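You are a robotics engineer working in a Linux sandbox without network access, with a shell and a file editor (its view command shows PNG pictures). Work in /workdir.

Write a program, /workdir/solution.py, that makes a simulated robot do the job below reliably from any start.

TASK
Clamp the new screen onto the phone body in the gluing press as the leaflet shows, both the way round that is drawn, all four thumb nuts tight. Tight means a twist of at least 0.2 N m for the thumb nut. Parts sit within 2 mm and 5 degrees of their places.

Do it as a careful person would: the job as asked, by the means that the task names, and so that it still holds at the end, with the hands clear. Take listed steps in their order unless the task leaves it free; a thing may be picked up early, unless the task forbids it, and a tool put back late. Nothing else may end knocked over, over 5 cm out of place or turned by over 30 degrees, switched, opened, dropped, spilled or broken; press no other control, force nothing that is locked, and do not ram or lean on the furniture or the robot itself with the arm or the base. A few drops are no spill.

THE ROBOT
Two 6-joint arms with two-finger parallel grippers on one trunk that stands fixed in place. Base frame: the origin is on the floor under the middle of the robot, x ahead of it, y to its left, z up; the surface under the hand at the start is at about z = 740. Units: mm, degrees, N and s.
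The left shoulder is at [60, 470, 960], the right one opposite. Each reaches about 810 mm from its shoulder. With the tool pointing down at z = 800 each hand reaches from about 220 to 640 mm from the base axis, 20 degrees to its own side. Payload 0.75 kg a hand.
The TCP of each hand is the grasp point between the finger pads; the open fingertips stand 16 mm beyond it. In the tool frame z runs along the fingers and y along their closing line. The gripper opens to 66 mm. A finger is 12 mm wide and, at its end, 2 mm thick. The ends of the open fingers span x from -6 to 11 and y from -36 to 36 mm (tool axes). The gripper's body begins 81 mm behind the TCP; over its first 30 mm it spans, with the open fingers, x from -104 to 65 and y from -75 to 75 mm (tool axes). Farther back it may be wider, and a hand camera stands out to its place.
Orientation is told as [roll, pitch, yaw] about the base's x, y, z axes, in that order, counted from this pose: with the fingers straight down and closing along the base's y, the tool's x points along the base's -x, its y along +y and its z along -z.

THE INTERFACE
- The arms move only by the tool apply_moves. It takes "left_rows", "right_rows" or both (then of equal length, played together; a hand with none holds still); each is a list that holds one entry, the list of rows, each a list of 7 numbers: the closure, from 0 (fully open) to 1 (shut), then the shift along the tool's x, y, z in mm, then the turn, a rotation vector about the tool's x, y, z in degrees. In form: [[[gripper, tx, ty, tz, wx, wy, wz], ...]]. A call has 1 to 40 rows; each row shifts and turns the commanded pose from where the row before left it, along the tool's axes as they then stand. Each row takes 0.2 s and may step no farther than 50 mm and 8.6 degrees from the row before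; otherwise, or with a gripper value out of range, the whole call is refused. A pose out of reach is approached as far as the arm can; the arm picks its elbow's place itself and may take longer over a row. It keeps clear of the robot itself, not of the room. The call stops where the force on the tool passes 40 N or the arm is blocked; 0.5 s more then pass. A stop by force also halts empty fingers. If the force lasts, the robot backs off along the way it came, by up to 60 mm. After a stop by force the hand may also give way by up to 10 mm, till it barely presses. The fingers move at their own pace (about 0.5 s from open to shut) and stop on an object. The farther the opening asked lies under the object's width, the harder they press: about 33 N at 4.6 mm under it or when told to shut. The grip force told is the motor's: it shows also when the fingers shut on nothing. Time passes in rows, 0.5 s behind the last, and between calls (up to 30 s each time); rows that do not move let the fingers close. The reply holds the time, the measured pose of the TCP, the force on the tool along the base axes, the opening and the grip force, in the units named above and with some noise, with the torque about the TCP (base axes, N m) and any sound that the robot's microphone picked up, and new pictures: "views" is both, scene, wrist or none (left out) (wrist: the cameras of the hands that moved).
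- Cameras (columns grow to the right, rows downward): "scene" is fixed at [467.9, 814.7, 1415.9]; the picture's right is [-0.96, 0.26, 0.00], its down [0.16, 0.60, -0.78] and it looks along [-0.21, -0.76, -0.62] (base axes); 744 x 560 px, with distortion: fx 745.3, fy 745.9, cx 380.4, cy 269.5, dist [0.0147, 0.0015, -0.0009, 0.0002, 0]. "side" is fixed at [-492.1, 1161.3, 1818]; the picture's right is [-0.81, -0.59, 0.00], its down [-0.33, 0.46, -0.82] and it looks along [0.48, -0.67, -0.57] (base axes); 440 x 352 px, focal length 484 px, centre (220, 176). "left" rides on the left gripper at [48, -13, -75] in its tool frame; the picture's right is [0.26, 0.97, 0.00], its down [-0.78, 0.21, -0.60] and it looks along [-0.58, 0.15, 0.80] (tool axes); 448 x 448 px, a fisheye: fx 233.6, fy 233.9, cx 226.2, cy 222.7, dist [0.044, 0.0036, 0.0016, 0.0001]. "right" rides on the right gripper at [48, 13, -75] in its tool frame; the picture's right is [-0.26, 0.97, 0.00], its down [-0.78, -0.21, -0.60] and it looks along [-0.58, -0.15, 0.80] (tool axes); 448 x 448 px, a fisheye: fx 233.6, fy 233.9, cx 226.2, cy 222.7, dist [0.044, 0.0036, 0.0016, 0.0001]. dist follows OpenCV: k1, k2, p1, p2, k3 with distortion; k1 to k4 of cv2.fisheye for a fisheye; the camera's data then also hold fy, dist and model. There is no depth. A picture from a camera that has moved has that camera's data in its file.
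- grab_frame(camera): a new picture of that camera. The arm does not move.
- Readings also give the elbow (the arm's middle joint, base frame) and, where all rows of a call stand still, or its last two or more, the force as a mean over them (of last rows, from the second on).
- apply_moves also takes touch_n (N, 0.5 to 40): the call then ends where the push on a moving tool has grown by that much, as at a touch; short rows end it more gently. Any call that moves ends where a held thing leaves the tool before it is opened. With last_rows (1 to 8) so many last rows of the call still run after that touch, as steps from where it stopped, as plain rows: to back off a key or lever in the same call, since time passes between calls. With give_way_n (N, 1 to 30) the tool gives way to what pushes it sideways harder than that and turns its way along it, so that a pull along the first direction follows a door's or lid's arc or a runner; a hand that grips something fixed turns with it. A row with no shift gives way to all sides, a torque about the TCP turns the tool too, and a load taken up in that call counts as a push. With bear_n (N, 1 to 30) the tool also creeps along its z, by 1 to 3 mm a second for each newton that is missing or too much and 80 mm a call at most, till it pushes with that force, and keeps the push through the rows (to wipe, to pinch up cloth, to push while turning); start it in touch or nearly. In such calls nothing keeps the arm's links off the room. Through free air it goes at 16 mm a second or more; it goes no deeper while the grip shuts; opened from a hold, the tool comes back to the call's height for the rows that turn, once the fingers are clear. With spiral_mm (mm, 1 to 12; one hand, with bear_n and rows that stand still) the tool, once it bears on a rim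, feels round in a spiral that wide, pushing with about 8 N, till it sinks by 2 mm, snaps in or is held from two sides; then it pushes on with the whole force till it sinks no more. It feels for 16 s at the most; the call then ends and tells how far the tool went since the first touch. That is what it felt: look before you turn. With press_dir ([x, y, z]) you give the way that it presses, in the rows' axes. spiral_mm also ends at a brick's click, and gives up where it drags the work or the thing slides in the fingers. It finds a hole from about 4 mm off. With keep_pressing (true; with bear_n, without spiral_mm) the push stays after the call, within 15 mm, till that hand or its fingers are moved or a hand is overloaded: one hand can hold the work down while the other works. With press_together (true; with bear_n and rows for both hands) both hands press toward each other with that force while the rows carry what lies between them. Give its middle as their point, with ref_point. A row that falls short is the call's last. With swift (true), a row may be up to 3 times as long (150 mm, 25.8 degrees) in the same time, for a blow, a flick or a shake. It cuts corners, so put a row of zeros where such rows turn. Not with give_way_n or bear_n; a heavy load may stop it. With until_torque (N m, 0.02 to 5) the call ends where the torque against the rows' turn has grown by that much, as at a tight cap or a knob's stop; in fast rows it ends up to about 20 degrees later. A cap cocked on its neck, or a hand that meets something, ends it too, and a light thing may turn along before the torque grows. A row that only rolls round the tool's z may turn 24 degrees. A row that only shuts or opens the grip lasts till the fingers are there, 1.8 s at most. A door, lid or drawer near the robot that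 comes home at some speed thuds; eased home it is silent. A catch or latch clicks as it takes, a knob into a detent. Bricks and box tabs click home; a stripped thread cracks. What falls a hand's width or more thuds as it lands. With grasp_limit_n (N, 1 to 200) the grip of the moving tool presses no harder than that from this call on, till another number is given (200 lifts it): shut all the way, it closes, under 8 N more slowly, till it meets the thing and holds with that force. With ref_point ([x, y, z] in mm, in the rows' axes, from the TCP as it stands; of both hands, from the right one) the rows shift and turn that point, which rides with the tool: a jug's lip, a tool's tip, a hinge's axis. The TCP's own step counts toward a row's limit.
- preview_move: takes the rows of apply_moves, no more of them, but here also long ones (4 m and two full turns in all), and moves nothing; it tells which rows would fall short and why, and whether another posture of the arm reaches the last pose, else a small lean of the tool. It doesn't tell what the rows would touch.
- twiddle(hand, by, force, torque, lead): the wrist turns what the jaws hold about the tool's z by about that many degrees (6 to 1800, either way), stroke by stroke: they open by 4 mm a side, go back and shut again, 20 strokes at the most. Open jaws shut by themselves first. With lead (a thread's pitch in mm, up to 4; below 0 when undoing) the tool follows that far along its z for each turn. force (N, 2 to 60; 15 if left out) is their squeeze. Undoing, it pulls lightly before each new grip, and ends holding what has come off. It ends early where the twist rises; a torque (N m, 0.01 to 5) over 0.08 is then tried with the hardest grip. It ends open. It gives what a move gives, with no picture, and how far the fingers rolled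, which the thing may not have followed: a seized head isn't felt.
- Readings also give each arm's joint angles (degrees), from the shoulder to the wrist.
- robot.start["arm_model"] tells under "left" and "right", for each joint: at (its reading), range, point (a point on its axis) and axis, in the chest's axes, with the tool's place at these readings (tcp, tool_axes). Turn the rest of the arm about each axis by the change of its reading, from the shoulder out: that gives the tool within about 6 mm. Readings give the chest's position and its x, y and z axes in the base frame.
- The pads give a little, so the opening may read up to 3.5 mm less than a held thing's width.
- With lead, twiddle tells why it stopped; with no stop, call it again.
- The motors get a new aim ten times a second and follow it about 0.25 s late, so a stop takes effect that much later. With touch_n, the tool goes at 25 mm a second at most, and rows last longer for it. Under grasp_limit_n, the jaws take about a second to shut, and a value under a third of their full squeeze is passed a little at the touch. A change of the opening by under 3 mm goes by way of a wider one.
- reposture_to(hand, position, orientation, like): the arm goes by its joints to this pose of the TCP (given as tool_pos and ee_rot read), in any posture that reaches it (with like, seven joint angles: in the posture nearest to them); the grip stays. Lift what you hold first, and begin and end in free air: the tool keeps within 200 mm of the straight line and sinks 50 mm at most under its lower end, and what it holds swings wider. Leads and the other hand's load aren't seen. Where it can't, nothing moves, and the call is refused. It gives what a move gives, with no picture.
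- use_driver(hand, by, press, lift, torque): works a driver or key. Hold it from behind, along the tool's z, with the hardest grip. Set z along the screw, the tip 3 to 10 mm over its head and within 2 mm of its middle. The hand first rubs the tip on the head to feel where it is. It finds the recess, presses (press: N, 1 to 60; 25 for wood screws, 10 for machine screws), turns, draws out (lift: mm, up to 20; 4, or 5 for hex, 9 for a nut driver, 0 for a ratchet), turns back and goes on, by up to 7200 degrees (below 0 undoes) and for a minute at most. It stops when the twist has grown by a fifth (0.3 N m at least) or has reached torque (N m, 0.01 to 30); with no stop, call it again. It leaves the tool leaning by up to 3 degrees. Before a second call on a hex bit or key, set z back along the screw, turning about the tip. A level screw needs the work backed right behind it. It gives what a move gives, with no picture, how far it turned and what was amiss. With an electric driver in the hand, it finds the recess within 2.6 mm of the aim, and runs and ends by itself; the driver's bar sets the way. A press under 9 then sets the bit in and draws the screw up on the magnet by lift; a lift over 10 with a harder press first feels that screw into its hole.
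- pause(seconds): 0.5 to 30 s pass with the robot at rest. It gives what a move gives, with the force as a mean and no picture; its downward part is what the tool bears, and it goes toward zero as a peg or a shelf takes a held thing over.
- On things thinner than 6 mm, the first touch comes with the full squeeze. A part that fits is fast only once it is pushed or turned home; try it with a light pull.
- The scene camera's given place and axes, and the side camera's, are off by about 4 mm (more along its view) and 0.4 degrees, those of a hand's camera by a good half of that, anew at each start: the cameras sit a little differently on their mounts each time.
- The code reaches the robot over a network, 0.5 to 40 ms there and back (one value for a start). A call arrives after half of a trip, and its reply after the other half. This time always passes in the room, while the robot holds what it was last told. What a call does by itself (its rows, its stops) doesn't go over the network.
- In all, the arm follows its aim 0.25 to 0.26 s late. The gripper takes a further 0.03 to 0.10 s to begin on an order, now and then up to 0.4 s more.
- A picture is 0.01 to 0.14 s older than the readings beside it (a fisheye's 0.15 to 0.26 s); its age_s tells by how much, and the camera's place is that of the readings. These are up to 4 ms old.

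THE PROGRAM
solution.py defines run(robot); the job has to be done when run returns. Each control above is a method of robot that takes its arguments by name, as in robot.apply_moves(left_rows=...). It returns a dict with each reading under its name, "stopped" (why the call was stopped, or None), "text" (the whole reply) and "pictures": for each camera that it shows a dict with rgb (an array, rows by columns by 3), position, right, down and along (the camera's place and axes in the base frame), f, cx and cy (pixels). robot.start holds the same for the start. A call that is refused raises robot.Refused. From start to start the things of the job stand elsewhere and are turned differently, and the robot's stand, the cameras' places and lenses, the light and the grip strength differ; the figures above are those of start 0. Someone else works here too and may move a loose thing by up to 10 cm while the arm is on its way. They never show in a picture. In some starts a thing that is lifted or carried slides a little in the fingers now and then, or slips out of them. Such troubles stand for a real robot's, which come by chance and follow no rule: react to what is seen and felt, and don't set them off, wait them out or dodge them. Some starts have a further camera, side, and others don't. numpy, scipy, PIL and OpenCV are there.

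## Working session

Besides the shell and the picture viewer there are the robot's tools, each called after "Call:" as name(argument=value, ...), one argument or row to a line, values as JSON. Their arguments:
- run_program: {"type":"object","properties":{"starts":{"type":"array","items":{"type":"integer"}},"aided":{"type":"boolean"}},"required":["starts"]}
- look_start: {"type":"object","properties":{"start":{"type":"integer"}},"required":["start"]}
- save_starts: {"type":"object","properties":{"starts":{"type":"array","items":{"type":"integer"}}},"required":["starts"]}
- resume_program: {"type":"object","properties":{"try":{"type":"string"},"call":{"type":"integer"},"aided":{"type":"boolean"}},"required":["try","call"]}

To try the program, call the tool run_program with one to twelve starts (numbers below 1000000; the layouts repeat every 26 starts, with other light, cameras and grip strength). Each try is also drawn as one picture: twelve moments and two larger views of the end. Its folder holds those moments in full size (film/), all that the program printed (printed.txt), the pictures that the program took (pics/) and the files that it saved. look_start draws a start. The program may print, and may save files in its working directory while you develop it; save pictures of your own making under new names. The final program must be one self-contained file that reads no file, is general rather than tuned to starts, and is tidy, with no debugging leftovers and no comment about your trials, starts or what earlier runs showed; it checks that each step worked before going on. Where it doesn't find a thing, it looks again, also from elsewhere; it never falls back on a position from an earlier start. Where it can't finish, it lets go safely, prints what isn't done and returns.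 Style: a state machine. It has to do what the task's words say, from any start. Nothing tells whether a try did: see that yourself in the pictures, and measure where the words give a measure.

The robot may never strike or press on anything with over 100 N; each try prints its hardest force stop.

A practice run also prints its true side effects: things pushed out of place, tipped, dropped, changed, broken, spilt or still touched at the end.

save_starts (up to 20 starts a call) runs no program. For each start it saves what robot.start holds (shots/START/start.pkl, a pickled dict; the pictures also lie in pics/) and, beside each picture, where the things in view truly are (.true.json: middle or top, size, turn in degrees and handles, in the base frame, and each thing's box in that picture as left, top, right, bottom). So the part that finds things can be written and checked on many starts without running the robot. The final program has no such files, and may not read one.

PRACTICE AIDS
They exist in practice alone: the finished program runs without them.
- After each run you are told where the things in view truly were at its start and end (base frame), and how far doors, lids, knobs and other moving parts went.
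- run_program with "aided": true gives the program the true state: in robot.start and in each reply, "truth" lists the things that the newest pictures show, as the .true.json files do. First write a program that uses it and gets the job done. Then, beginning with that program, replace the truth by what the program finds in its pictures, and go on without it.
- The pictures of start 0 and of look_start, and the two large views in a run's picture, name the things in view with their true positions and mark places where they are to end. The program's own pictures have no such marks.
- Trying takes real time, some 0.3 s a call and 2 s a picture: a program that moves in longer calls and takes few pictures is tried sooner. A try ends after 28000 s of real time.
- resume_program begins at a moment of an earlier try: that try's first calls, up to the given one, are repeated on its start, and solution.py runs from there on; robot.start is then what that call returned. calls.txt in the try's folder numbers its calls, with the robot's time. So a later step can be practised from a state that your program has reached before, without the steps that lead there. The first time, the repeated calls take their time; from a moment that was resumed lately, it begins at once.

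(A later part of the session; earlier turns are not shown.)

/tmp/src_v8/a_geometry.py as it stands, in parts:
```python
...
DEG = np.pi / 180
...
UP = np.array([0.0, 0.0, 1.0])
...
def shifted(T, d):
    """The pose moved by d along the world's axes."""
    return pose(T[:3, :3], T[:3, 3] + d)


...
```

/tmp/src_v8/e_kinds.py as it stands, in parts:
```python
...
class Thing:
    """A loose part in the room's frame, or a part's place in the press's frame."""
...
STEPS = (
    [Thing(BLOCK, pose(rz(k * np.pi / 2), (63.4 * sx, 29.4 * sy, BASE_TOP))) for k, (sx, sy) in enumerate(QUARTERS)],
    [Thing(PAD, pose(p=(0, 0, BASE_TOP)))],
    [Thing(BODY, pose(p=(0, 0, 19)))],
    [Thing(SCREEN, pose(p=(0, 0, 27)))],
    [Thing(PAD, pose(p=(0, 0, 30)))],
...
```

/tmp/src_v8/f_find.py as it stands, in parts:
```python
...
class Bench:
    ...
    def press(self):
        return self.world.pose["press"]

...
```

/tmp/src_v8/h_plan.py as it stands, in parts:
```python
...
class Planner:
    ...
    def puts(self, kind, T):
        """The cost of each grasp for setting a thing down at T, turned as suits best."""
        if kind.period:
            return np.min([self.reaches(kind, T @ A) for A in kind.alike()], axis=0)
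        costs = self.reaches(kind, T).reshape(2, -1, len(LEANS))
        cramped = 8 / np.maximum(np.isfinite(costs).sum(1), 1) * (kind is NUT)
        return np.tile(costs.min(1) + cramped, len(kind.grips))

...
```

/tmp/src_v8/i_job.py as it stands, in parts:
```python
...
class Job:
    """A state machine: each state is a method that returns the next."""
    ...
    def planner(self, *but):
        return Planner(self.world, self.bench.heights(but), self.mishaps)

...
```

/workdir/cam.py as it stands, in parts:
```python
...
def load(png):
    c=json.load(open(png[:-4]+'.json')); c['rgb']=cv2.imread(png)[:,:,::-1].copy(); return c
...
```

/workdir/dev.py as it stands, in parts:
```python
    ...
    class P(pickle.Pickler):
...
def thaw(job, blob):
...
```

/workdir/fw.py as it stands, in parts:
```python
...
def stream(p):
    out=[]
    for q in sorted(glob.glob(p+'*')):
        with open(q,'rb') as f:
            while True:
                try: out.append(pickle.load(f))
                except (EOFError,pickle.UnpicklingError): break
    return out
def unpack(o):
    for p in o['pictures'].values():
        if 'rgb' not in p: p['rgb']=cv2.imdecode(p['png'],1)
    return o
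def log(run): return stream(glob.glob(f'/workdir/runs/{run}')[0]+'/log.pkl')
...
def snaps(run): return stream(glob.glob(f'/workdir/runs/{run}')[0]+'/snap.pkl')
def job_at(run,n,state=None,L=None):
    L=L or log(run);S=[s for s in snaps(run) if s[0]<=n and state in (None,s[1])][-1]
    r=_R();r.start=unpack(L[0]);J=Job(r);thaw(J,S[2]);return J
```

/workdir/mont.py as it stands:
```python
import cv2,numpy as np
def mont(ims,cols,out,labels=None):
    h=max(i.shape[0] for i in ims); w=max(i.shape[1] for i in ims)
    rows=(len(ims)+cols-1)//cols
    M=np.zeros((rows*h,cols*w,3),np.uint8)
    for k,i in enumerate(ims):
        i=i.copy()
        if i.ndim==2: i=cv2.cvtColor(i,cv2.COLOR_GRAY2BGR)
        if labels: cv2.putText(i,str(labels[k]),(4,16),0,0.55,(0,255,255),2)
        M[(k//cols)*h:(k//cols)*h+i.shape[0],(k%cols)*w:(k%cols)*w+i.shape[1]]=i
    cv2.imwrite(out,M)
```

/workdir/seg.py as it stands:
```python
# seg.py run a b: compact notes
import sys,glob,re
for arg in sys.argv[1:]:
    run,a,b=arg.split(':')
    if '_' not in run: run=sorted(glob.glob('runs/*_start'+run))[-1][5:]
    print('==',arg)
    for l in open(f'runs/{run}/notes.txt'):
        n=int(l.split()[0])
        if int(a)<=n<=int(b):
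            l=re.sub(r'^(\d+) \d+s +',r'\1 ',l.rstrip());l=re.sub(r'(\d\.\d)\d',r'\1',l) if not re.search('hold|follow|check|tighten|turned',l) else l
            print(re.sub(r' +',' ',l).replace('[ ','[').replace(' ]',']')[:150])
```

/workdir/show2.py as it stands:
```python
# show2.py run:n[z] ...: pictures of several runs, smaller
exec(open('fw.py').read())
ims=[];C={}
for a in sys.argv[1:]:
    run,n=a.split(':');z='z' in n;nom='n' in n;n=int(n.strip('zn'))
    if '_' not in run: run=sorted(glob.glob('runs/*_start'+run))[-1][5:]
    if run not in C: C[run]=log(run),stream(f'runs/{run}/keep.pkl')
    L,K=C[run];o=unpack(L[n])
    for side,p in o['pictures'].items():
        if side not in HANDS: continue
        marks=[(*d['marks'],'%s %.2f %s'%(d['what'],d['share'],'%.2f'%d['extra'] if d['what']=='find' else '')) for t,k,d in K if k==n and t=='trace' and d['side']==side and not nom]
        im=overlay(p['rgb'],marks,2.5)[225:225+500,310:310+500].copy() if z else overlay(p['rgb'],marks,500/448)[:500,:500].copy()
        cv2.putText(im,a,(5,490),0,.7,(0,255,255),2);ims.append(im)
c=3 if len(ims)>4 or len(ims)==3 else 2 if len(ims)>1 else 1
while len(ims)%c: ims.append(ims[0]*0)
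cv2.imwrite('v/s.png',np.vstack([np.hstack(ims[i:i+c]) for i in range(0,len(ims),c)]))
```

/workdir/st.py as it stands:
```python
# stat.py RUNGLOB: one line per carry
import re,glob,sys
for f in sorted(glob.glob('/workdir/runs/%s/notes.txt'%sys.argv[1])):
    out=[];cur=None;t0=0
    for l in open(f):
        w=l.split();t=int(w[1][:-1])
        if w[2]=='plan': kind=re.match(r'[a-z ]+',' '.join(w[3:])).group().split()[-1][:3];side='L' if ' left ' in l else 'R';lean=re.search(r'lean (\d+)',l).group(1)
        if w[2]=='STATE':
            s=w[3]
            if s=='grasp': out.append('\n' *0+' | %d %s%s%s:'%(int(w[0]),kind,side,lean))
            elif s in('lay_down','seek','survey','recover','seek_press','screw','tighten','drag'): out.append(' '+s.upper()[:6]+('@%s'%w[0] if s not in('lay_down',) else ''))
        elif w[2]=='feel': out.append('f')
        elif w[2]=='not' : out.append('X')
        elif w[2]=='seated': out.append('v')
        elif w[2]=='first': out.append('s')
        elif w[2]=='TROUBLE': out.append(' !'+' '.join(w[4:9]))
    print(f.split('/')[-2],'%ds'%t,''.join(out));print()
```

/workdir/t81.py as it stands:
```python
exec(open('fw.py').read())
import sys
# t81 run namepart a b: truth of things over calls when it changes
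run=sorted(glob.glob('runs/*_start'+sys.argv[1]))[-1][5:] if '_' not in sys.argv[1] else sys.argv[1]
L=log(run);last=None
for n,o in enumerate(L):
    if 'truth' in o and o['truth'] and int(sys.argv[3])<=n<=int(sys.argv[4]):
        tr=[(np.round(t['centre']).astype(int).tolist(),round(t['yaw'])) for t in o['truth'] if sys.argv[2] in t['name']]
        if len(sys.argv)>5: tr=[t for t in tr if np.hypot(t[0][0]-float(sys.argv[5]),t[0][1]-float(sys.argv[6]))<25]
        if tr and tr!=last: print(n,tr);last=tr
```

```bash
cd /workdir && cat src/d_world.py | sed -n 1,93p; python - <<'EOF'
import pickle
s=pickle.load(open('/workdir/shots/0/start.pkl','rb'))
m=s['arm_model']['left']
print([j['range'] for j in (m['joints'] if isinstance(m,dict) and 'joints' in m else m)] if True else '')
EOF
grep -n "def joints" -A32 src/a_geometry.py; grep -n "REACH" src/a_geometry.py
```

```text
# ---------------------------------------------------------------- where things are

class World:
    """A Kalman filter over each arm's errors, the press's pose, and the pose of the one thing in question.

    An arm's error is an offset in each joint, and a small wander of the tool that fades as the arm moves.
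    """
    OFFSETS = np.array([0.7, 0.7, 0.7, 2.2, 2.2, 2.2]) * DEG
    WANDER = spread(0.8, 0.8, 0.8, 0.35, 0.35, 0.35)
    SLOT = {"left": slice(0, 12), "right": slice(12, 24), "press": slice(24, 30), "thing": slice(30, 36)}

    def __init__(self):
        self.mount = {side: nominal_mount(side) for side in HANDS}
        self.error = {side: np.zeros(12) for side in HANDS}
        self.last = {side: None for side in HANDS}
        self.pose = {"press": np.eye(4), "thing": np.eye(4)}
        self.cov = np.zeros((36, 36))
        for side in HANDS:
            k = self.SLOT[side].start
            self.cov[k:k + 6, k:k + 6] = np.diag(self.OFFSETS ** 2)
            self.cov[k + 6:k + 12, k + 6:k + 12] = self.WANDER

    def true(self, side, read):
        """Where the tool is when the motors read this pose."""
        return forward(side, joints(side, read) + self.error[side][:6])[0] @ motion(self.error[side][6:])

    def reading(self, side, T):
        """The joint angles that the motors read when the tool is at T."""
        return joints(side, T @ inv(motion(self.error[side][6:]))) - self.error[side][:6]

    def camera(self, view):
        return self.true(view.side, view.read) @ self.mount[view.side]

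    def calibrate(self, view):
        """Find how the camera sits on its mount from the fingers' outline."""
        fit = view.fit(finger_outline(view.opening), inv(nominal_mount(view.side)), spread(2, 2, 2.5, 0.15, 0.15, 0.15),
                       reaches=(12, 8, 5, 3, 2, 2))
        if fit.share > 0.6:
            self.mount[view.side] = inv(fit.X)
        return fit.share > 0.6

    def travel(self, side, read):
        """Let the tool's wander fade over the way that the arm has gone."""
        if self.last[side] is not None:
            step = motion_of(inv(self.last[side]) @ read)
            keep = np.exp(-np.linalg.norm(step[:3]) / 500 - np.linalg.norm(step[3:]) / 1.5 - 0.01)
            k = slice(self.SLOT[side].start + 6, self.SLOT[side].stop)
            self.error[side][6:] *= keep
            self.cov[k] *= keep
            self.cov[:, k] *= keep
            self.cov[k, k] += (1 - keep ** 2) * self.WANDER
        self.last[side] = read

    def suppose(self, slot, T, cov):
        k = self.SLOT[slot]
        self.pose[slot] = T
        self.cov[k] = self.cov[:, k] = 0
        self.cov[k, k] = cov

    def respin(self, slot, angle):
        """Turn the frame of a round thing about its own axis."""
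        k, A = self.SLOT[slot], adjoint(pose(rz(-angle)))
        self.pose[slot] = self.pose[slot] @ pose(rz(angle))
        self.cov[k] = A @ self.cov[k]
        self.cov[:, k] = self.cov[:, k] @ A.T

    def doubt(self, slot, cov):
        self.cov[self.SLOT[slot], self.SLOT[slot]] += cov

    def expect(self, view, slot):
        """A thing's pose in the camera's frame, its covariance, and its derivative by the state."""
        side = view.side
        tool = self.true(side, view.read)
        back = -adjoint(inv(self.pose[slot]) @ tool)
        H = np.zeros((6, 36))
        H[:, self.SLOT[side]] = np.hstack([back @ forward(side, joints(side, view.read))[1], back])
        H[:, self.SLOT[slot]] = np.eye(6)
        X = inv(tool @ self.mount[side]) @ self.pose[slot]
        return X, H @ self.cov @ H.T + spread(0.1, 0.1, 0.15, 0.04, 0.04, 0.04), H

    def absorb(self, view, slot, fit):
        X0, S, H = self.expect(view, slot)
        Si = np.linalg.inv(S)
        gain = self.cov @ H.T @ Si
        change = gain @ motion_of(inv(X0) @ fit.X)
        self.cov = self.cov - gain @ (S - np.linalg.inv(fit.info + Si)) @ gain.T
        self.cov = (self.cov + self.cov.T) / 2
        for side in HANDS:
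            self.error[side] = self.error[side] + change[self.SLOT[side]]
        for name in self.pose:
            self.pose[name] = self.pose[name] @ motion(change[self.SLOT[name]])
158:def joints(side, T):
159-    """The elbow-up joint angles for a tool pose (or for several)."""
160-    x, y, z = np.moveaxis(T[..., :3, 3] - T[..., :3, 2] * HAND - SHOULDER[side], -1, 0)
161-    upper, crank = np.linalg.norm(UPPER_ARM), np.arctan2(UPPER_ARM[0], UPPER_ARM[2])
162-    bend = np.arccos(np.clip((x * x + y * y + z * z - upper ** 2 - FOREARM ** 2) / (2 * upper * FOREARM), -1, 1))
163-    swing = np.arctan2(y, x)
164-    shoulder = (np.arctan2(np.hypot(x, y), z) - crank
165-                - np.arctan2(FOREARM * np.sin(bend), upper + FOREARM * np.cos(bend)))
166-    pitch = shoulder + bend + crank
167-    along = np.stack([np.cos(swing) * np.sin(pitch), np.sin(swing) * np.sin(pitch), np.cos(pitch)], -1)
168-    across = np.stack([-np.sin(swing), np.cos(swing), 0 * swing], -1)
169-    M = np.stack([np.cross(across, along), across, along], -2) @ T[..., :3, :3]
170-    return np.stack([swing, shoulder, bend + crank, np.arctan2(M[..., 1, 2], M[..., 0, 2]),
171-                     np.arccos(np.clip(M[..., 2, 2], -1, 1)), np.arctan2(M[..., 2, 1], -M[..., 2, 0])], -1)
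172-
173-
174-def within_reach(side, T, reach=REACH):
175-    """The pose, drawn level toward the shoulder as far as the arm needs."""
176-    w = T[:3, 3] - T[:3, 2] * HAND - SHOULDER[side]
177-    over = np.hypot(*w[:2]) - np.sqrt(reach ** 2 - w[2] ** 2)
178-    return shifted(T, -max(over, 0.0) * unit(w * (1, 1, 0)))
179-
180-
181-def swung(T, d):
182-    """The tool pose swung about the wrist, so that the fingers move by d."""
183-    R = turn(np.cross(T[:3, 2], d) / HAND)
184-    return pose(R @ T[:3, :3], T[:3, 3] + (R - np.eye(3)) @ T[:3, 2] * HAND)
185-
186-
187-def hand_at(x, y, z, lean=0.0):
188-    """A tool pose with the fingers down, tipped forward by lean degrees."""
189-    return pose(ry(-lean * DEG) @ DOWN, (x, y, z))
190-
132:REACH = 598.0
174:def within_reach(side, T, reach=REACH):Traceback (most recent call last):
  File "<stdin>", line 4, in <module>
TypeError: string indices must be integers, not 'str'
```

```bash
cd /workdir && python - <<'EOF'
import pickle
s=pickle.load(open('/workdir/shots/0/start.pkl','rb'))
m=s['arm_model']['left']
for k,v in m.items():
    print(k, [ (j.get('range')) for j in v] if isinstance(v,list) and isinstance(v[0],dict) else (v.get('range') if isinstance(v,dict) else ''))
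EOF
cat > t109.py <<'EOF'
exec(open('fw.py').read())
L66=log('025_start66');J=job_at('025_start66',131,'choose',L66)
B=J.bench
E=[]
for r in sorted(glob.glob('runs/02[015]_*')):
    S=[s for s in snaps(r[5:]) if s[1]=='choose']
    S=S[min(5,len(S)-1)]
    K=Job(type('R',(),{'start':unpack(L66[0])})());thaw(K,S[2])
    o=stream(r+'/log.pkl')[0] if False else None
    E.append((r[5:],K.world.error['left'][:6].copy(),K.world.error['right'][:6].copy(),K.bench.press[:3,3].copy()))
pickle.dump(E,open('/tmp/E.pkl','wb'))
A=np.array([e[1] for e in E])/DEG;print(A.mean(0),A.std(0),A.min(0),A.max(0));print(J.world.error['left'][:6]/DEG)
EOF
python t109.py
```

```text
at 
range 
point 
axis 
slides 
tcp 
tool_axes Traceback (most recent call last):
  File "/workdir/t109.py", line 7, in <module>
    S=S[min(5,len(S)-1)]
      ~^^^^^^^^^^^^^^^^^
IndexError: list index out of range
```

```bash
cd /workdir && python - <<'EOF'
import pickle
s=pickle.load(open('/workdir/shots/0/start.pkl','rb'))
print(s['arm_model']['left']['range'])
EOF
sed -i "s/    S=S\[min(5,len(S)-1)\]/    if not S: continue\n    S=S[min(5,len(S)-1)]/" t109.py; python t109.py
```

```text
[[-175.0, 175.0], [-104.0, 70.0], [0.0, 0.0], [2.0, 178.0], [-175.0, 175.0], [-105.0, 126.0], [-175.0, 175.0]]
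[ 0.37 -0.09 -0.1  -0.45  1.07 -0.93] [0.81 0.23 0.29 1.72 1.5  2.05] [-1.48 -0.61 -0.62 -4.11 -2.11 -4.09] [2.05 0.3  0.46 3.96 4.08 5.99]
[ 0.17  0.23 -0.62 -0.26  0.49 -3.65]
```

```bash
cd /workdir && cat > t110.py <<'EOF'
exec(open('fw.py').read())
E=pickle.load(open('/tmp/E.pkl','rb'))
J=job_at('025_start66',131,'choose');B=J.bench;P0=B.press.copy();P0[:2,3]=566,7
def margin(place,dz,err):
    J.world.error['left'][:6],J.world.error['right'][:6]=err
    out=[]
    for side in (0,1):
        m=None
        for dx in range(-12,32,4):
            B.press=shifted(P0,(dx,0,0));P=PL[dx]
            if np.isfinite(P.puts(place.kind,shifted(B.press@place.pose,dz*UP))[side]).any(): m=dx
            else: break
        out.append(m)
    return out
for i,step in enumerate(STEPS[1:6],1):
    PL={}
    for dx in range(-12,32,4):
        B.press=shifted(P0,(dx,0,0));PL[dx]=J.planner()
    place=step[0]
    for dz in (0,5,10):
        print(place.kind.name,dz,[margin(place,dz,E[k][1:3])[0] for k in range(0,len(E),4)],margin(place,dz,E[0][1:3])[1])
    B.placed[place]=Thing(place.kind,place.pose)
EOF
time python t110.py
```

```text
Traceback (most recent call last):
  File "/workdir/t110.py", line 18, in <module>
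    B.press=shifted(P0,(dx,0,0));PL[dx]=J.planner()
    ^^^^^^^
AttributeError: property 'press' of 'Bench' object has no setter

real	0m0.674s
user	0m0.727s
sys	0m0.066s
```

```bash
cd /workdir && sed -i 's/B.press=shifted/J.world.pose["press"]=shifted/' t110.py && time python t110.py
```

```text
silicone pad 0 [4, 4, 4, 4, 4, 0, 4] None
silicone pad 5 [4, 4, 4, 4, 4, 4, 4] None
silicone pad 10 [8, 8, 8, 8, 8, 8, 8] -12
phone body 0 [8, 8, 8, 8, 8, 8, 8] -12
phone body 5 [8, 8, 8, 8, 8, 8, 8] -12
phone body 10 [16, 16, 16, 16, 16, 16, 16] -4
screen 0 [12, 8, 12, 12, 8, 8, 8] -8
screen 5 [16, 16, 16, 16, 16, 16, 16] -4
screen 10 [20, 20, 20, 20, 20, 20, 20] 0
silicone pad 0 [16, 16, 16, 16, 16, 16, 16] -4
silicone pad 5 [20, 20, 20, 20, 20, 16, 20] -4
silicone pad 10 [20, 20, 20, 20, 20, 20, 20] 0
pressure plate 0 [0, 0, 4, 0, 0, 0, 0] None
pressure plate 5 [4, 4, 4, 4, 4, 4, 4] None
pressure plate 10 [4, 4, 4, 4, 4, 4, 4] None
real	0m5.457s
user	0m5.476s
sys	0m0.084s
```

```bash
cd /workdir && python st.py '025_start70' | cut -c1-900; python seg.py 70:34:62 | grep -v "aim \|lower:" | head -60
```

```text
025_start70 515s  SURVEY@2 | 12 bloR0:ffv SEEK@58 | 61 bloR21:fffv SEEK@94 | 98 bloR0: LAY_DO | 117 bloL7:fv | 142 bloR0: LAY_DO | 168 bloL7:fv SURVEY@197 SURVEY@207 SURVEY@217 | 228 bloL7: !corner block is not where RECOVE@229 SEEK@232 SURVEY@235

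== 70:34:62
34 hold corner block 0.82 87 [2.84 -0.45 0.68 2.37 0.35 0.44]
34 overhang -2.1
34 STATE insert
35 hold corner block 0.92 98 [0.63 0.31 0.48 0.51 -0.07 -0.36]
35 follow press 0.63 114 [4.55 5.84 -1.74 0.95 -1.16 -0.72]
36 hold corner block 0.92 97 [0.09 0.14 0.14 0.38 -0.08 -0.22]
36 follow press 0.62 107 [0.34 -0.17 0.3 0.01 -0. 0.01]
45 feel [1.9 2.3 -0.6 0.6 -0.9 0.8]
52 feel [-2.1 3.3 1.2 -0.2 -0.9 0.2]
53 seated [-2.2 3.4 1.1 0.0 -0.7 0.3]
56 STATE check
56 follow press 0.89 202 [7.78 0.2 2.19 -0.14 0.74 0.31]
56 check corner block 0.22 41 [-2.73 -4.2 2.47 0.4 -0.06 3.06]
57 follow press 0.96 251 [0.61 0.38 -0.26 -0.11 -0.13 -0.15]
57 follow press 0.96 252 [0.04 0.02 -0.03 -0.03 -0.01 -0.01]
57 check corner block 0.28 50 [-2.08 -2.16 4.13 0.26 -0.49 1.39]
58 follow press 0.91 249 [-0.55 0.2 0.05 0. 0.06 0.]
58 follow press 0.91 249 [-0.04 -0. 0.01 -0.01 0. -0.]
58 check corner block 0.29 56 [-3.46 -3.6 -0.62 0.76 -1.07 2.32]
58 STATE seek
59 follow press 0.94 130 [-6.17 1.82 0.12 -0.19 0.81 0.34]
60 follow press 0.97 182 [-1.54 2.11 -0.71 0.06 0.34 -0.27]
60 STATE choose
60 plan corner block [323.1 -170.2 742.] right cost 4.1 lean 21 width 13 place [63.4 29.4]
60 STATE approach
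61 found off by [-12.8 -2.3 2.5] lean 0
61 plan corner block [310.3 -172.5 744.5] right cost 4.1 lean 21 width 13 place [63.4 29.4]
61 STATE grasp
62 follow corner block 0.87 144 [0.01 0. -0.54 -0.41 0.05 -0.1]
```

```bash
cd /workdir && python seg.py 70:35:56 | head -40; python t81.py 70 block 50 236 2>&1 | tail -3; python show2.py 70:35 70:36 70:56 70:57 70:58 70:59
```

```text
== 70:35:56
35 hold corner block 0.92 98 [0.63 0.31 0.48 0.51 -0.07 -0.36]
35 follow press 0.63 114 [4.55 5.84 -1.74 0.95 -1.16 -0.72]
36 hold corner block 0.92 97 [0.09 0.14 0.14 0.38 -0.08 -0.22]
36 follow press 0.62 107 [0.34 -0.17 0.3 0.01 -0. 0.01]
36 aim 0 [1.3 2.5 0. 1.0 -0.9 0.3] height 11.9
37 aim 1 [0.1 1.9 0. 0.7 -0.6 0.3] height 9.5
38 aim 2 [0.1 1.9 0. 0.7 -0.6 0.3] height 9.2
39 aim 3 [-0.3 1.2 0. 0.4 -0.2 0.4] height 6.3
40 aim 4 [-0.4 1.2 0. 0.4 -0.2 0.4] height 6.3
40 lower: left 10.3 pushed 0.0 [-2.2 -0.1]
41 lower: left 7.5 pushed 0.0 [-1.8 -0.6]
42 lower: left 5.0 pushed 0.0 [-1.2 0.1]
43 lower: left 4.7 pushed 3.7 [-1.2 0.2]
44 lower: left 4.5 pushed 7.5 [-1.5 -0.0]
45 feel [1.9 2.3 -0.6 0.6 -0.9 0.8]
46 lower: left 0.6 pushed 0.0 [1.9 2.5]
46 lower: left 7.1 pushed 0.0 [1.9 2.5]
47 lower: left 6.5 pushed 3.4 [1.5 2.5]
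48 lower: left 5.7 pushed 6.6 [1.1 3.2]
48 lower: left 3.7 pushed 0.0 [1.1 3.2]
49 lower: left 2.8 pushed 2.2 [1.4 3.3]
50 lower: left 2.3 pushed 4.8 [1.2 3.4]
51 lower: left 1.9 pushed 8.4 [0.8 3.9]
52 feel [-2.1 3.3 1.2 -0.2 -0.9 0.2]
53 lower: left -1.2 pushed 0.0 [-2.2 3.4]
53 seated [-2.2 3.4 1.1 0.0 -0.7 0.3]
56 STATE check
56 follow press 0.89 202 [7.78 0.2 2.19 -0.14 0.74 0.31]
56 check corner block 0.22 41 [-2.73 -4.2 2.47 0.4 -0.06 3.06]
```

View /workdir/v/s.png

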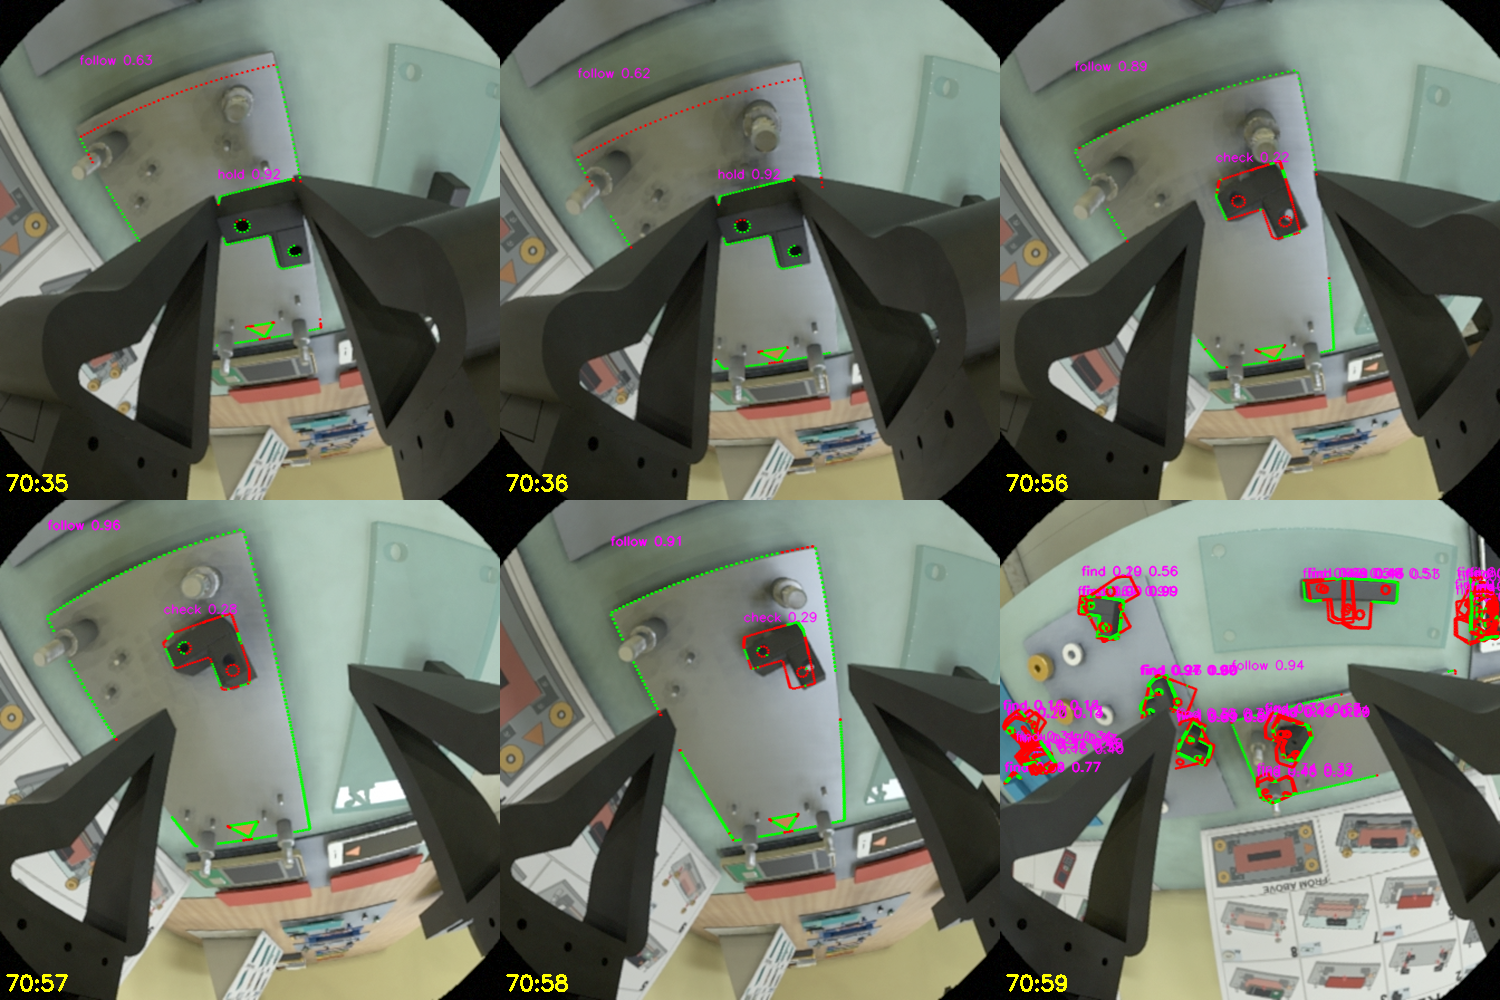

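```bash
cd /workdir && python st.py '025_start62' | cut -c190-1200; grep -v "aim \|lower:\|follow press\|hold \|overhang\|feel \|turned\|back \|grip \|STATE \(choose\|approach\|grasp\|insert\|check\)" runs/025_start62/notes.txt | cut -c1-140 | sed 's/ [0-9]*s / /' | awk '$1>=700' | head -70
```

```text
| 274 plaL21:fv | 303 wasR0:v | 330 wasR14:v | 354 wasR0: LAY_DO | 370 wasL7:fv | 398 wasR0: LAY_DO | 419 wasL7:fv | 455 nutR0: LAY_DO | 474 nutL7:sXsXsXsX !left arm was stopped: stopped RECOVE@514 SCREW@519 | 599 nutR0:Xsv SCREW@631 | 693 nutR14:sXsXsXsXsX !right arm was stopped: stopped RECOVE@760 SCREW@765 | 840 nutR39: !right arm was stopped: stopped RECOVE@850 SEEK@854 SURVEY@857 SURVEY@867 SURVEY@877 SURVEY@886

707    gripped 25.20 [-0.28  0.28 -0.02  0.08 -0.17 -0.19]
715    first stroke 18 [-0.44  0.64  0.21] -0.03
716    pulled up 5.74 23.70
717    pulled again 10.99 23.70
717    not in [  7.33   0.37 -10.71   1.95  -0.16 127.8 ]
725    first stroke 18 [-2.82 -0.27 -1.79] 0.02
726    pulled up 14.88 24.20
726    not in [ -2.28  -1.74 -14.9   -1.29  -0.54 126.84]
735    first stroke 18 [-1.06  0.18  0.07] 0.03
736    pulled up 3.97 24.30
737    pulled again 12.13 24.30
737    not in [  7.8   -0.78 -12.01   2.89  -0.62 126.54]
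746    first stroke 20 [ 0.17 -0.19  0.13] -0.02
747    pulled up 8.57 23.90
747    not in [  3.79  -1.63  -8.43   1.9   -0.38 134.54]
758    first stroke 21 [ 0.06  0.38 -0.07] 0.04
759    pulled up 9.91 23.90
759    not in [  3.78  -1.74  -9.91   1.49  -0.03 141.74]
760    stopped stopped in row 24 (right hand): the held thing left the tool; the commanded pose is now the measured one
760 TROUBLE the right arm was stopped: stopped in row 24 (right hand): the held thing left the tool; the commanded pose is now the mea
760 STATE recover
765    check thumb nut 0.85 63 [ 0.08 -0.88  7.8   0.64  0.55 -0.  ]
765 STATE screw
765    stroke of 22 right lean 7 [92.  34.3]
766    check thumb nut 0.68 50 [ 0.53 -0.82  7.48  0.26  0.47 -0.  ]
774    check thumb nut 0.81 60 [ 0.43 -0.84  6.48  0.11  0.38 -0.  ]
779    check thumb nut 0.84 62 [ 0.34 -0.9   5.81  0.17  0.26 -0.  ]
784    check thumb nut 0.82 61 [ 0.43 -0.85  5.35  0.15  0.31 -0.  ]
789    check thumb nut 0.85 63 [ 0.37 -0.79  4.71  0.21  0.2  -0.  ]
794    check thumb nut 0.84 62 [ 0.41 -0.86  4.37  0.19  0.26 -0.  ]
799    check thumb nut 0.81 60 [ 0.5  -0.83  3.78  0.    0.37 -0.  ]
804    check thumb nut 0.85 63 [ 0.42 -0.76  2.94  0.19  0.4  -0.  ]
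809    check thumb nut 0.81 60 [ 0.39 -0.83  2.58 -0.01  0.24 -0.  ]
814    check thumb nut 0.80 59 [ 0.56 -0.69  2.27  0.03  0.43 -0.  ]
819    check thumb nut 0.82 61 [ 0.68 -0.72  1.71 -0.03  0.49 -0.  ]
824    check thumb nut 0.82 61 [ 0.55 -0.73  1.24  0.25  0.56 -0.  ]
829    check thumb nut 0.84 62 [ 0.57 -0.79  0.71 -0.06  0.38 -0.  ]
834    check thumb nut 0.78 58 [ 0.67 -0.75  0.15 -0.03  0.43 -0.  ]
836    stopped stopped in row 8 (right hand): the torque grew by the amount asked; the commanded pose is now the measured one
836    snug -0.12 5.65
838    check thumb nut 0.92 68 [-0.04 -0.08 -0.64 -0.04 -0.16 -0.  ]
839 plan thumb nut [ 724.51 -241.62  741.  ] right cost 16.3 lean 39 width 26 place [-92.  -34.3]
840    found off by [-3.55  0.19 -1.89] lean 0
840 plan thumb nut [ 720.96 -241.43  739.11] right cost 16.1 lean 39 width 26 place [-92.  -34.3]
841    follow thumb nut 0.96 79 [-0.34  0.31  0.44 -0.1  -0.1   0.06]
848    gripped 24.10 [-1.15 -0.01 -3.63 -0.87  1.33  0.97]
850    stopped stopped in row 22 (right hand): the held thing left the tool; the commanded pose is now the measured one
850 TROUBLE the right arm was stopped: stopped in row 22 (right hand): the held thing left the tool; the commanded pose is now the mea
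850 STATE recover
854 STATE seek
857 STATE survey
866 loose [('b nut', [582.0, -10.0, 742.0], 1.3)]
866 plan thumb nut [581.51  -9.97 742.03] left cost 1000.0 lean 0 width 26 place [-92.  -34.3]
866 STATE inspect
867 STATE survey
876 loose [('b nut', [579.0, -6.0, 744.0], 1.2)]
876 plan thumb nut [579.37  -5.9  744.44] left cost 1000.0 lean 0 width 26 place [-92.  -34.3]
876 STATE inspect
877 STATE survey
886 loose []
886 STATE survey
886 STATE finish
```

```bash
cd /workdir && sed -n 60,206p src/b_view.py
```

```text
    def of(point, along, outward, step):
        return Edges(*(np.broadcast_to(np.asarray(v, float), (len(point), 3)) for v in (point, along, outward, step)))

    @staticmethod
    def join(parts):
        return Edges(*(np.concatenate(column) for column in zip(*(vars(p).values() for p in parts))))

    def __getitem__(self, keep):
        return Edges(*(v[keep] for v in vars(self).values()))

    def moved(self, T, step=None):
        return Edges.of(carry(T, self.point), self.along @ T[:3, :3].T, self.outward @ T[:3, :3].T,
                        self.step if step is None else step)


@dataclass
class Fit:
    """A thing's pose in a camera's frame, how well it is known, and how well the edges agree."""
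    X: np.ndarray
    info: np.ndarray
    share: float
    count: int


class View:
    """One picture of a hand's fisheye camera."""

    def __init__(self, side, reply):
        self.side = side
        self.lens = reply["pictures"][side]
        self.read = read_pose(side, reply)
        self.opening = reply[side + "_opening"]
        self.either_way = False
        self.rgb = cv2.GaussianBlur(self.lens["rgb"].astype(np.float32), (0, 0), 0.6) + 6
        self.colour = colours(self.rgb)
        self.free = np.zeros(self.colour.shape[:2], np.uint8)
        cv2.circle(self.free, (int(self.lens["cx"]), int(self.lens["cy"])), 256, 1, -1)
        self.free[:2] = self.free[:, :2] = self.free[:, -2:] = self.free[405:] = 0
        self.slopes = [cv2.GaussianBlur(cv2.Sobel(self.colour, cv2.CV_32F, *d) / 8, (0, 0), 1.2) for d in ((1, 0), (0, 1))]

    def project(self, q):
        c, d = self.lens, self.lens["dist"]
        r = np.hypot(q[..., 0], q[..., 1]) + 1e-9
        t = np.arctan2(r, q[..., 2])
        s = t * t
        k = t * (1 + s * (d[0] + s * (d[1] + s * (d[2] + s * d[3])))) / r
        return np.stack([c["f"] * q[..., 0] * k + c["cx"], c["fy"] * q[..., 1] * k + c["cy"]], -1)

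    def rays(self):
        c = self.lens
        return fisheye_rays(self.free.shape, c["f"], c["fy"], c["cx"], c["cy"], tuple(c["dist"]))

    @staticmethod
    def sample(image, uv, mode=cv2.INTER_LINEAR):
        shape = uv.shape[:-1]
        grid = uv.reshape(-1, shape[-1], 2).astype(np.float32)
        return cv2.remap(image, grid, None, mode).reshape(shape + image.shape[2:])

    def outline(self, X, pieces):
        """The pixels that these convex pieces cover."""
        mask = np.zeros_like(self.free)
        for piece in pieces:
            q = carry(X, piece)
            q = np.vstack([q] + [(w * q[:, None] + (1 - w) * q).reshape(-1, 3) for w in (0.25, 0.5)][:2 * (len(q) < 30)])
            q = q[q[:, 2] > 0.25 * np.linalg.norm(q, axis=1)]
            if len(q) > 2:
                hull = cv2.convexHull(np.round(self.project(q) * 16).astype(np.int32))
                cv2.fillConvexPoly(mask, hull, 1, shift=4)
        return mask

    def without(self, X, pieces, margin=2):
        """This view with what the pieces cover left out."""
        view = copy.copy(self)
        view.free = self.free & (1 - grown(self.outline(X, pieces), margin))
        return view

    def normals(self, X, edges):
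        """Where the edges' points fall in the picture, and the way to the outside there."""
        q, R = carry(X, edges.point), X[:3, :3]
        uv = self.project(q)
        t = unit(self.project(q + 0.05 * edges.along @ R.T) - uv)
        n = np.c_[-t[:, 1], t[:, 0]]
        out = self.project(q + 0.05 * edges.outward @ R.T) - uv
        return uv, n * np.where((out * n).sum(1) < 0, -1, 1)[:, None]

    def power(self, slope, step):
        """How well a slope in colour agrees with the step that is looked for."""
        return np.linalg.norm(slope * step, axis=-1) if self.either_way else (slope * step).sum(-1)

    def find_edges(self, uv, n, edges, reach):
        """The likeliest step in colour within reach of each point, across its edge."""
        k = np.arange(-reach - 1.5, reach + 1.51, 0.5)
        t = np.c_[n[:, 1], -n[:, 0]]
        grid = (uv[:, None, None] + n[:, None, None] * k[:, None]
                + t[:, None, None] * np.array([-1.0, 0.0, 1.0])[:, None, None])
        rgb = self.sample(self.rgb, grid, cv2.INTER_CUBIC).mean(1)
        tint = 100 * rgb / np.maximum(rgb.mean(1, keepdims=True), 6)
        colour = np.dstack([rgb @ (1, 2, 1) / 10.2, tint @ (-1, 1, 0), tint @ (0, 1, -1)])
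        free = self.sample(self.free, grid[:, 1], cv2.INTER_NEAREST) > 0
        power = self.power((colour[:, 4:] - colour[:, :-4]) / 2, edges.step[:, None])
        before, here, after, k = power[:, :-2], power[:, 1:-1], power[:, 2:], k[3:-3]
        peak = (here >= after) & (here > before) & (here > 1) & free[:, 4:-2] & free[:, 2:-4]
        merit = peak * np.sqrt(np.abs(here)) * np.exp(-0.5 * (k / (0.8 * reach)) ** 2)
        best = np.arange(len(uv)), merit.argmax(1)
        curve = np.minimum(before[best] - 2 * here[best] + after[best], -1e-6)
        offset = k[best[1]] + 0.25 * (before[best] - after[best]) / curve
        return uv + n * offset[:, None], merit[best] > 0

    def search(self, model, starts, shifts):
        """Of these poses, each moved by these shifts in its own frame, the one whose edges show best."""
        best = -np.inf, starts[0]
        for X in starts:
            edges = model(inv(X)[:3, 3])
            edges = edges[::max(1, len(edges.point) // 80)]
            n = self.normals(X, edges)[1]
            uv = self.project(carry(X, edges.point + shifts[:, None]))
            power = self.power(self.sample(self.slopes[0], uv) * n[:, :1] + self.sample(self.slopes[1], uv) * n[:, 1:], edges.step)
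            score = np.where(self.sample(self.free, uv, cv2.INTER_NEAREST), np.clip(power, -0.5, 2), 0.4).mean(1)
            if score.max() > best[0]:
                best = score.max(), X @ pose(p=shifts[score.argmax()])
        return best[1]

    def fit(self, model, X0, cov, start=None, reaches=(6, 4, 3, 2, 2)):
        """Move a thing from start till its edges lie on the picture's, held back by the belief X0, cov."""
        X = X0 if start is None else start
        prior = np.linalg.inv(cov)
        for reach in reaches:
            edges = model(inv(X)[:3, 3])
            if len(edges.point):
                edges = edges[self.sample(self.free, self.project(carry(X, edges.point)), cv2.INTER_NEAREST) > 0]
            if len(edges.point) < 8:
                return Fit(X0, np.zeros((6, 6)), 0.0, 0)
            uv, n = self.normals(X, edges)
            target, found = self.find_edges(uv, n, edges, reach)
            for width in (0.5, 0.3, 0.25):
                q = carry(X, edges.point)
                uv = self.project(q)
                slope = np.stack([((self.project(q + 0.01 * X[:3, j]) - uv) * n).sum(1) * 100 for j in range(3)], 1)
                J = np.c_[slope, np.cross(edges.point, slope)]
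                miss = ((target - uv) * n).sum(1)
                weight = found / (1 + (miss / (reach * width)) ** 2) ** 2
                info = (J.T * weight) @ J
                X = X @ motion(np.linalg.solve(info + prior, J.T @ (weight * miss) - prior @ motion_of(inv(X0) @ X)))
        agree = found & (np.abs(miss) < 0.8)
        fit = Fit(X, info, agree.mean(), int(agree.sum()))
        self.debug = fit.debug = (uv, agree, miss, edges, n, target, found)  # DEV
        return fit
```

```bash
cd /workdir && python seg.py 62:840:858 | head -36; python show2.py 62:849 62:855 62:856 62:857 62:867 62:877
```

```text
== 62:840:858
840 found off by [-3.5 0.1 -1.8] lean 0
840 plan thumb nut [720.9 -241.4 739.1] right cost 16.1 lean 39 width 26 place [-92. -34.3]
840 STATE grasp
841 follow thumb nut 0.96 79 [-0.34 0.31 0.44 -0.1 -0.1 0.06]
842 aim 0 [2.9 -0.3 0. 0.3 -0.6 -0.1] height 9.0
843 aim 1 [1.3 0.6 0. 0.0 -0.0 0.2] height 8.4
844 aim 2 [1.0 1.1 0. -0.0 0.5 0.3] height 5.0
845 aim 3 [-0.1 1.1 0. -0.4 0.8 0.8] height 5.3
845 lower: left 5.3 pushed 0.0 [-1.6 0.7]
846 lower: left 3.7 pushed 2.3 [-0.9 0.1]
847 lower: left 3.7 pushed 5.5 [-0.9 0.1]
848 gripped 24.1 [-1.1 -0.0 -3.6 -0.8 1.3 0.9]
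849 hold thumb nut 0.82 47 [-0.57 -0.57 0.91 -0.33 0.35 0.04]
849 overhang -4.8
849 STATE insert
850 stopped stopped in row 22 (right hand): the held thing left the tool; the commanded pose is now the measured one
850 TROUBLE the right arm was stopped: stopped in row 22 (right hand): the held thing left the tool; the commanded pose is now the measured one
850 STATE recover
854 STATE seek
855 follow press 0.67 238 [1.18 -0.45 0.99 0.21 0.06 0.24]
856 follow press 0.66 226 [0.63 0.7 0.67 0.15 0.03 -0.02]
857 follow press 0.67 209 [0.82 -1.11 -1.37 -0.23 -0.08 -0.01]
857 STATE choose
857 STATE survey
```

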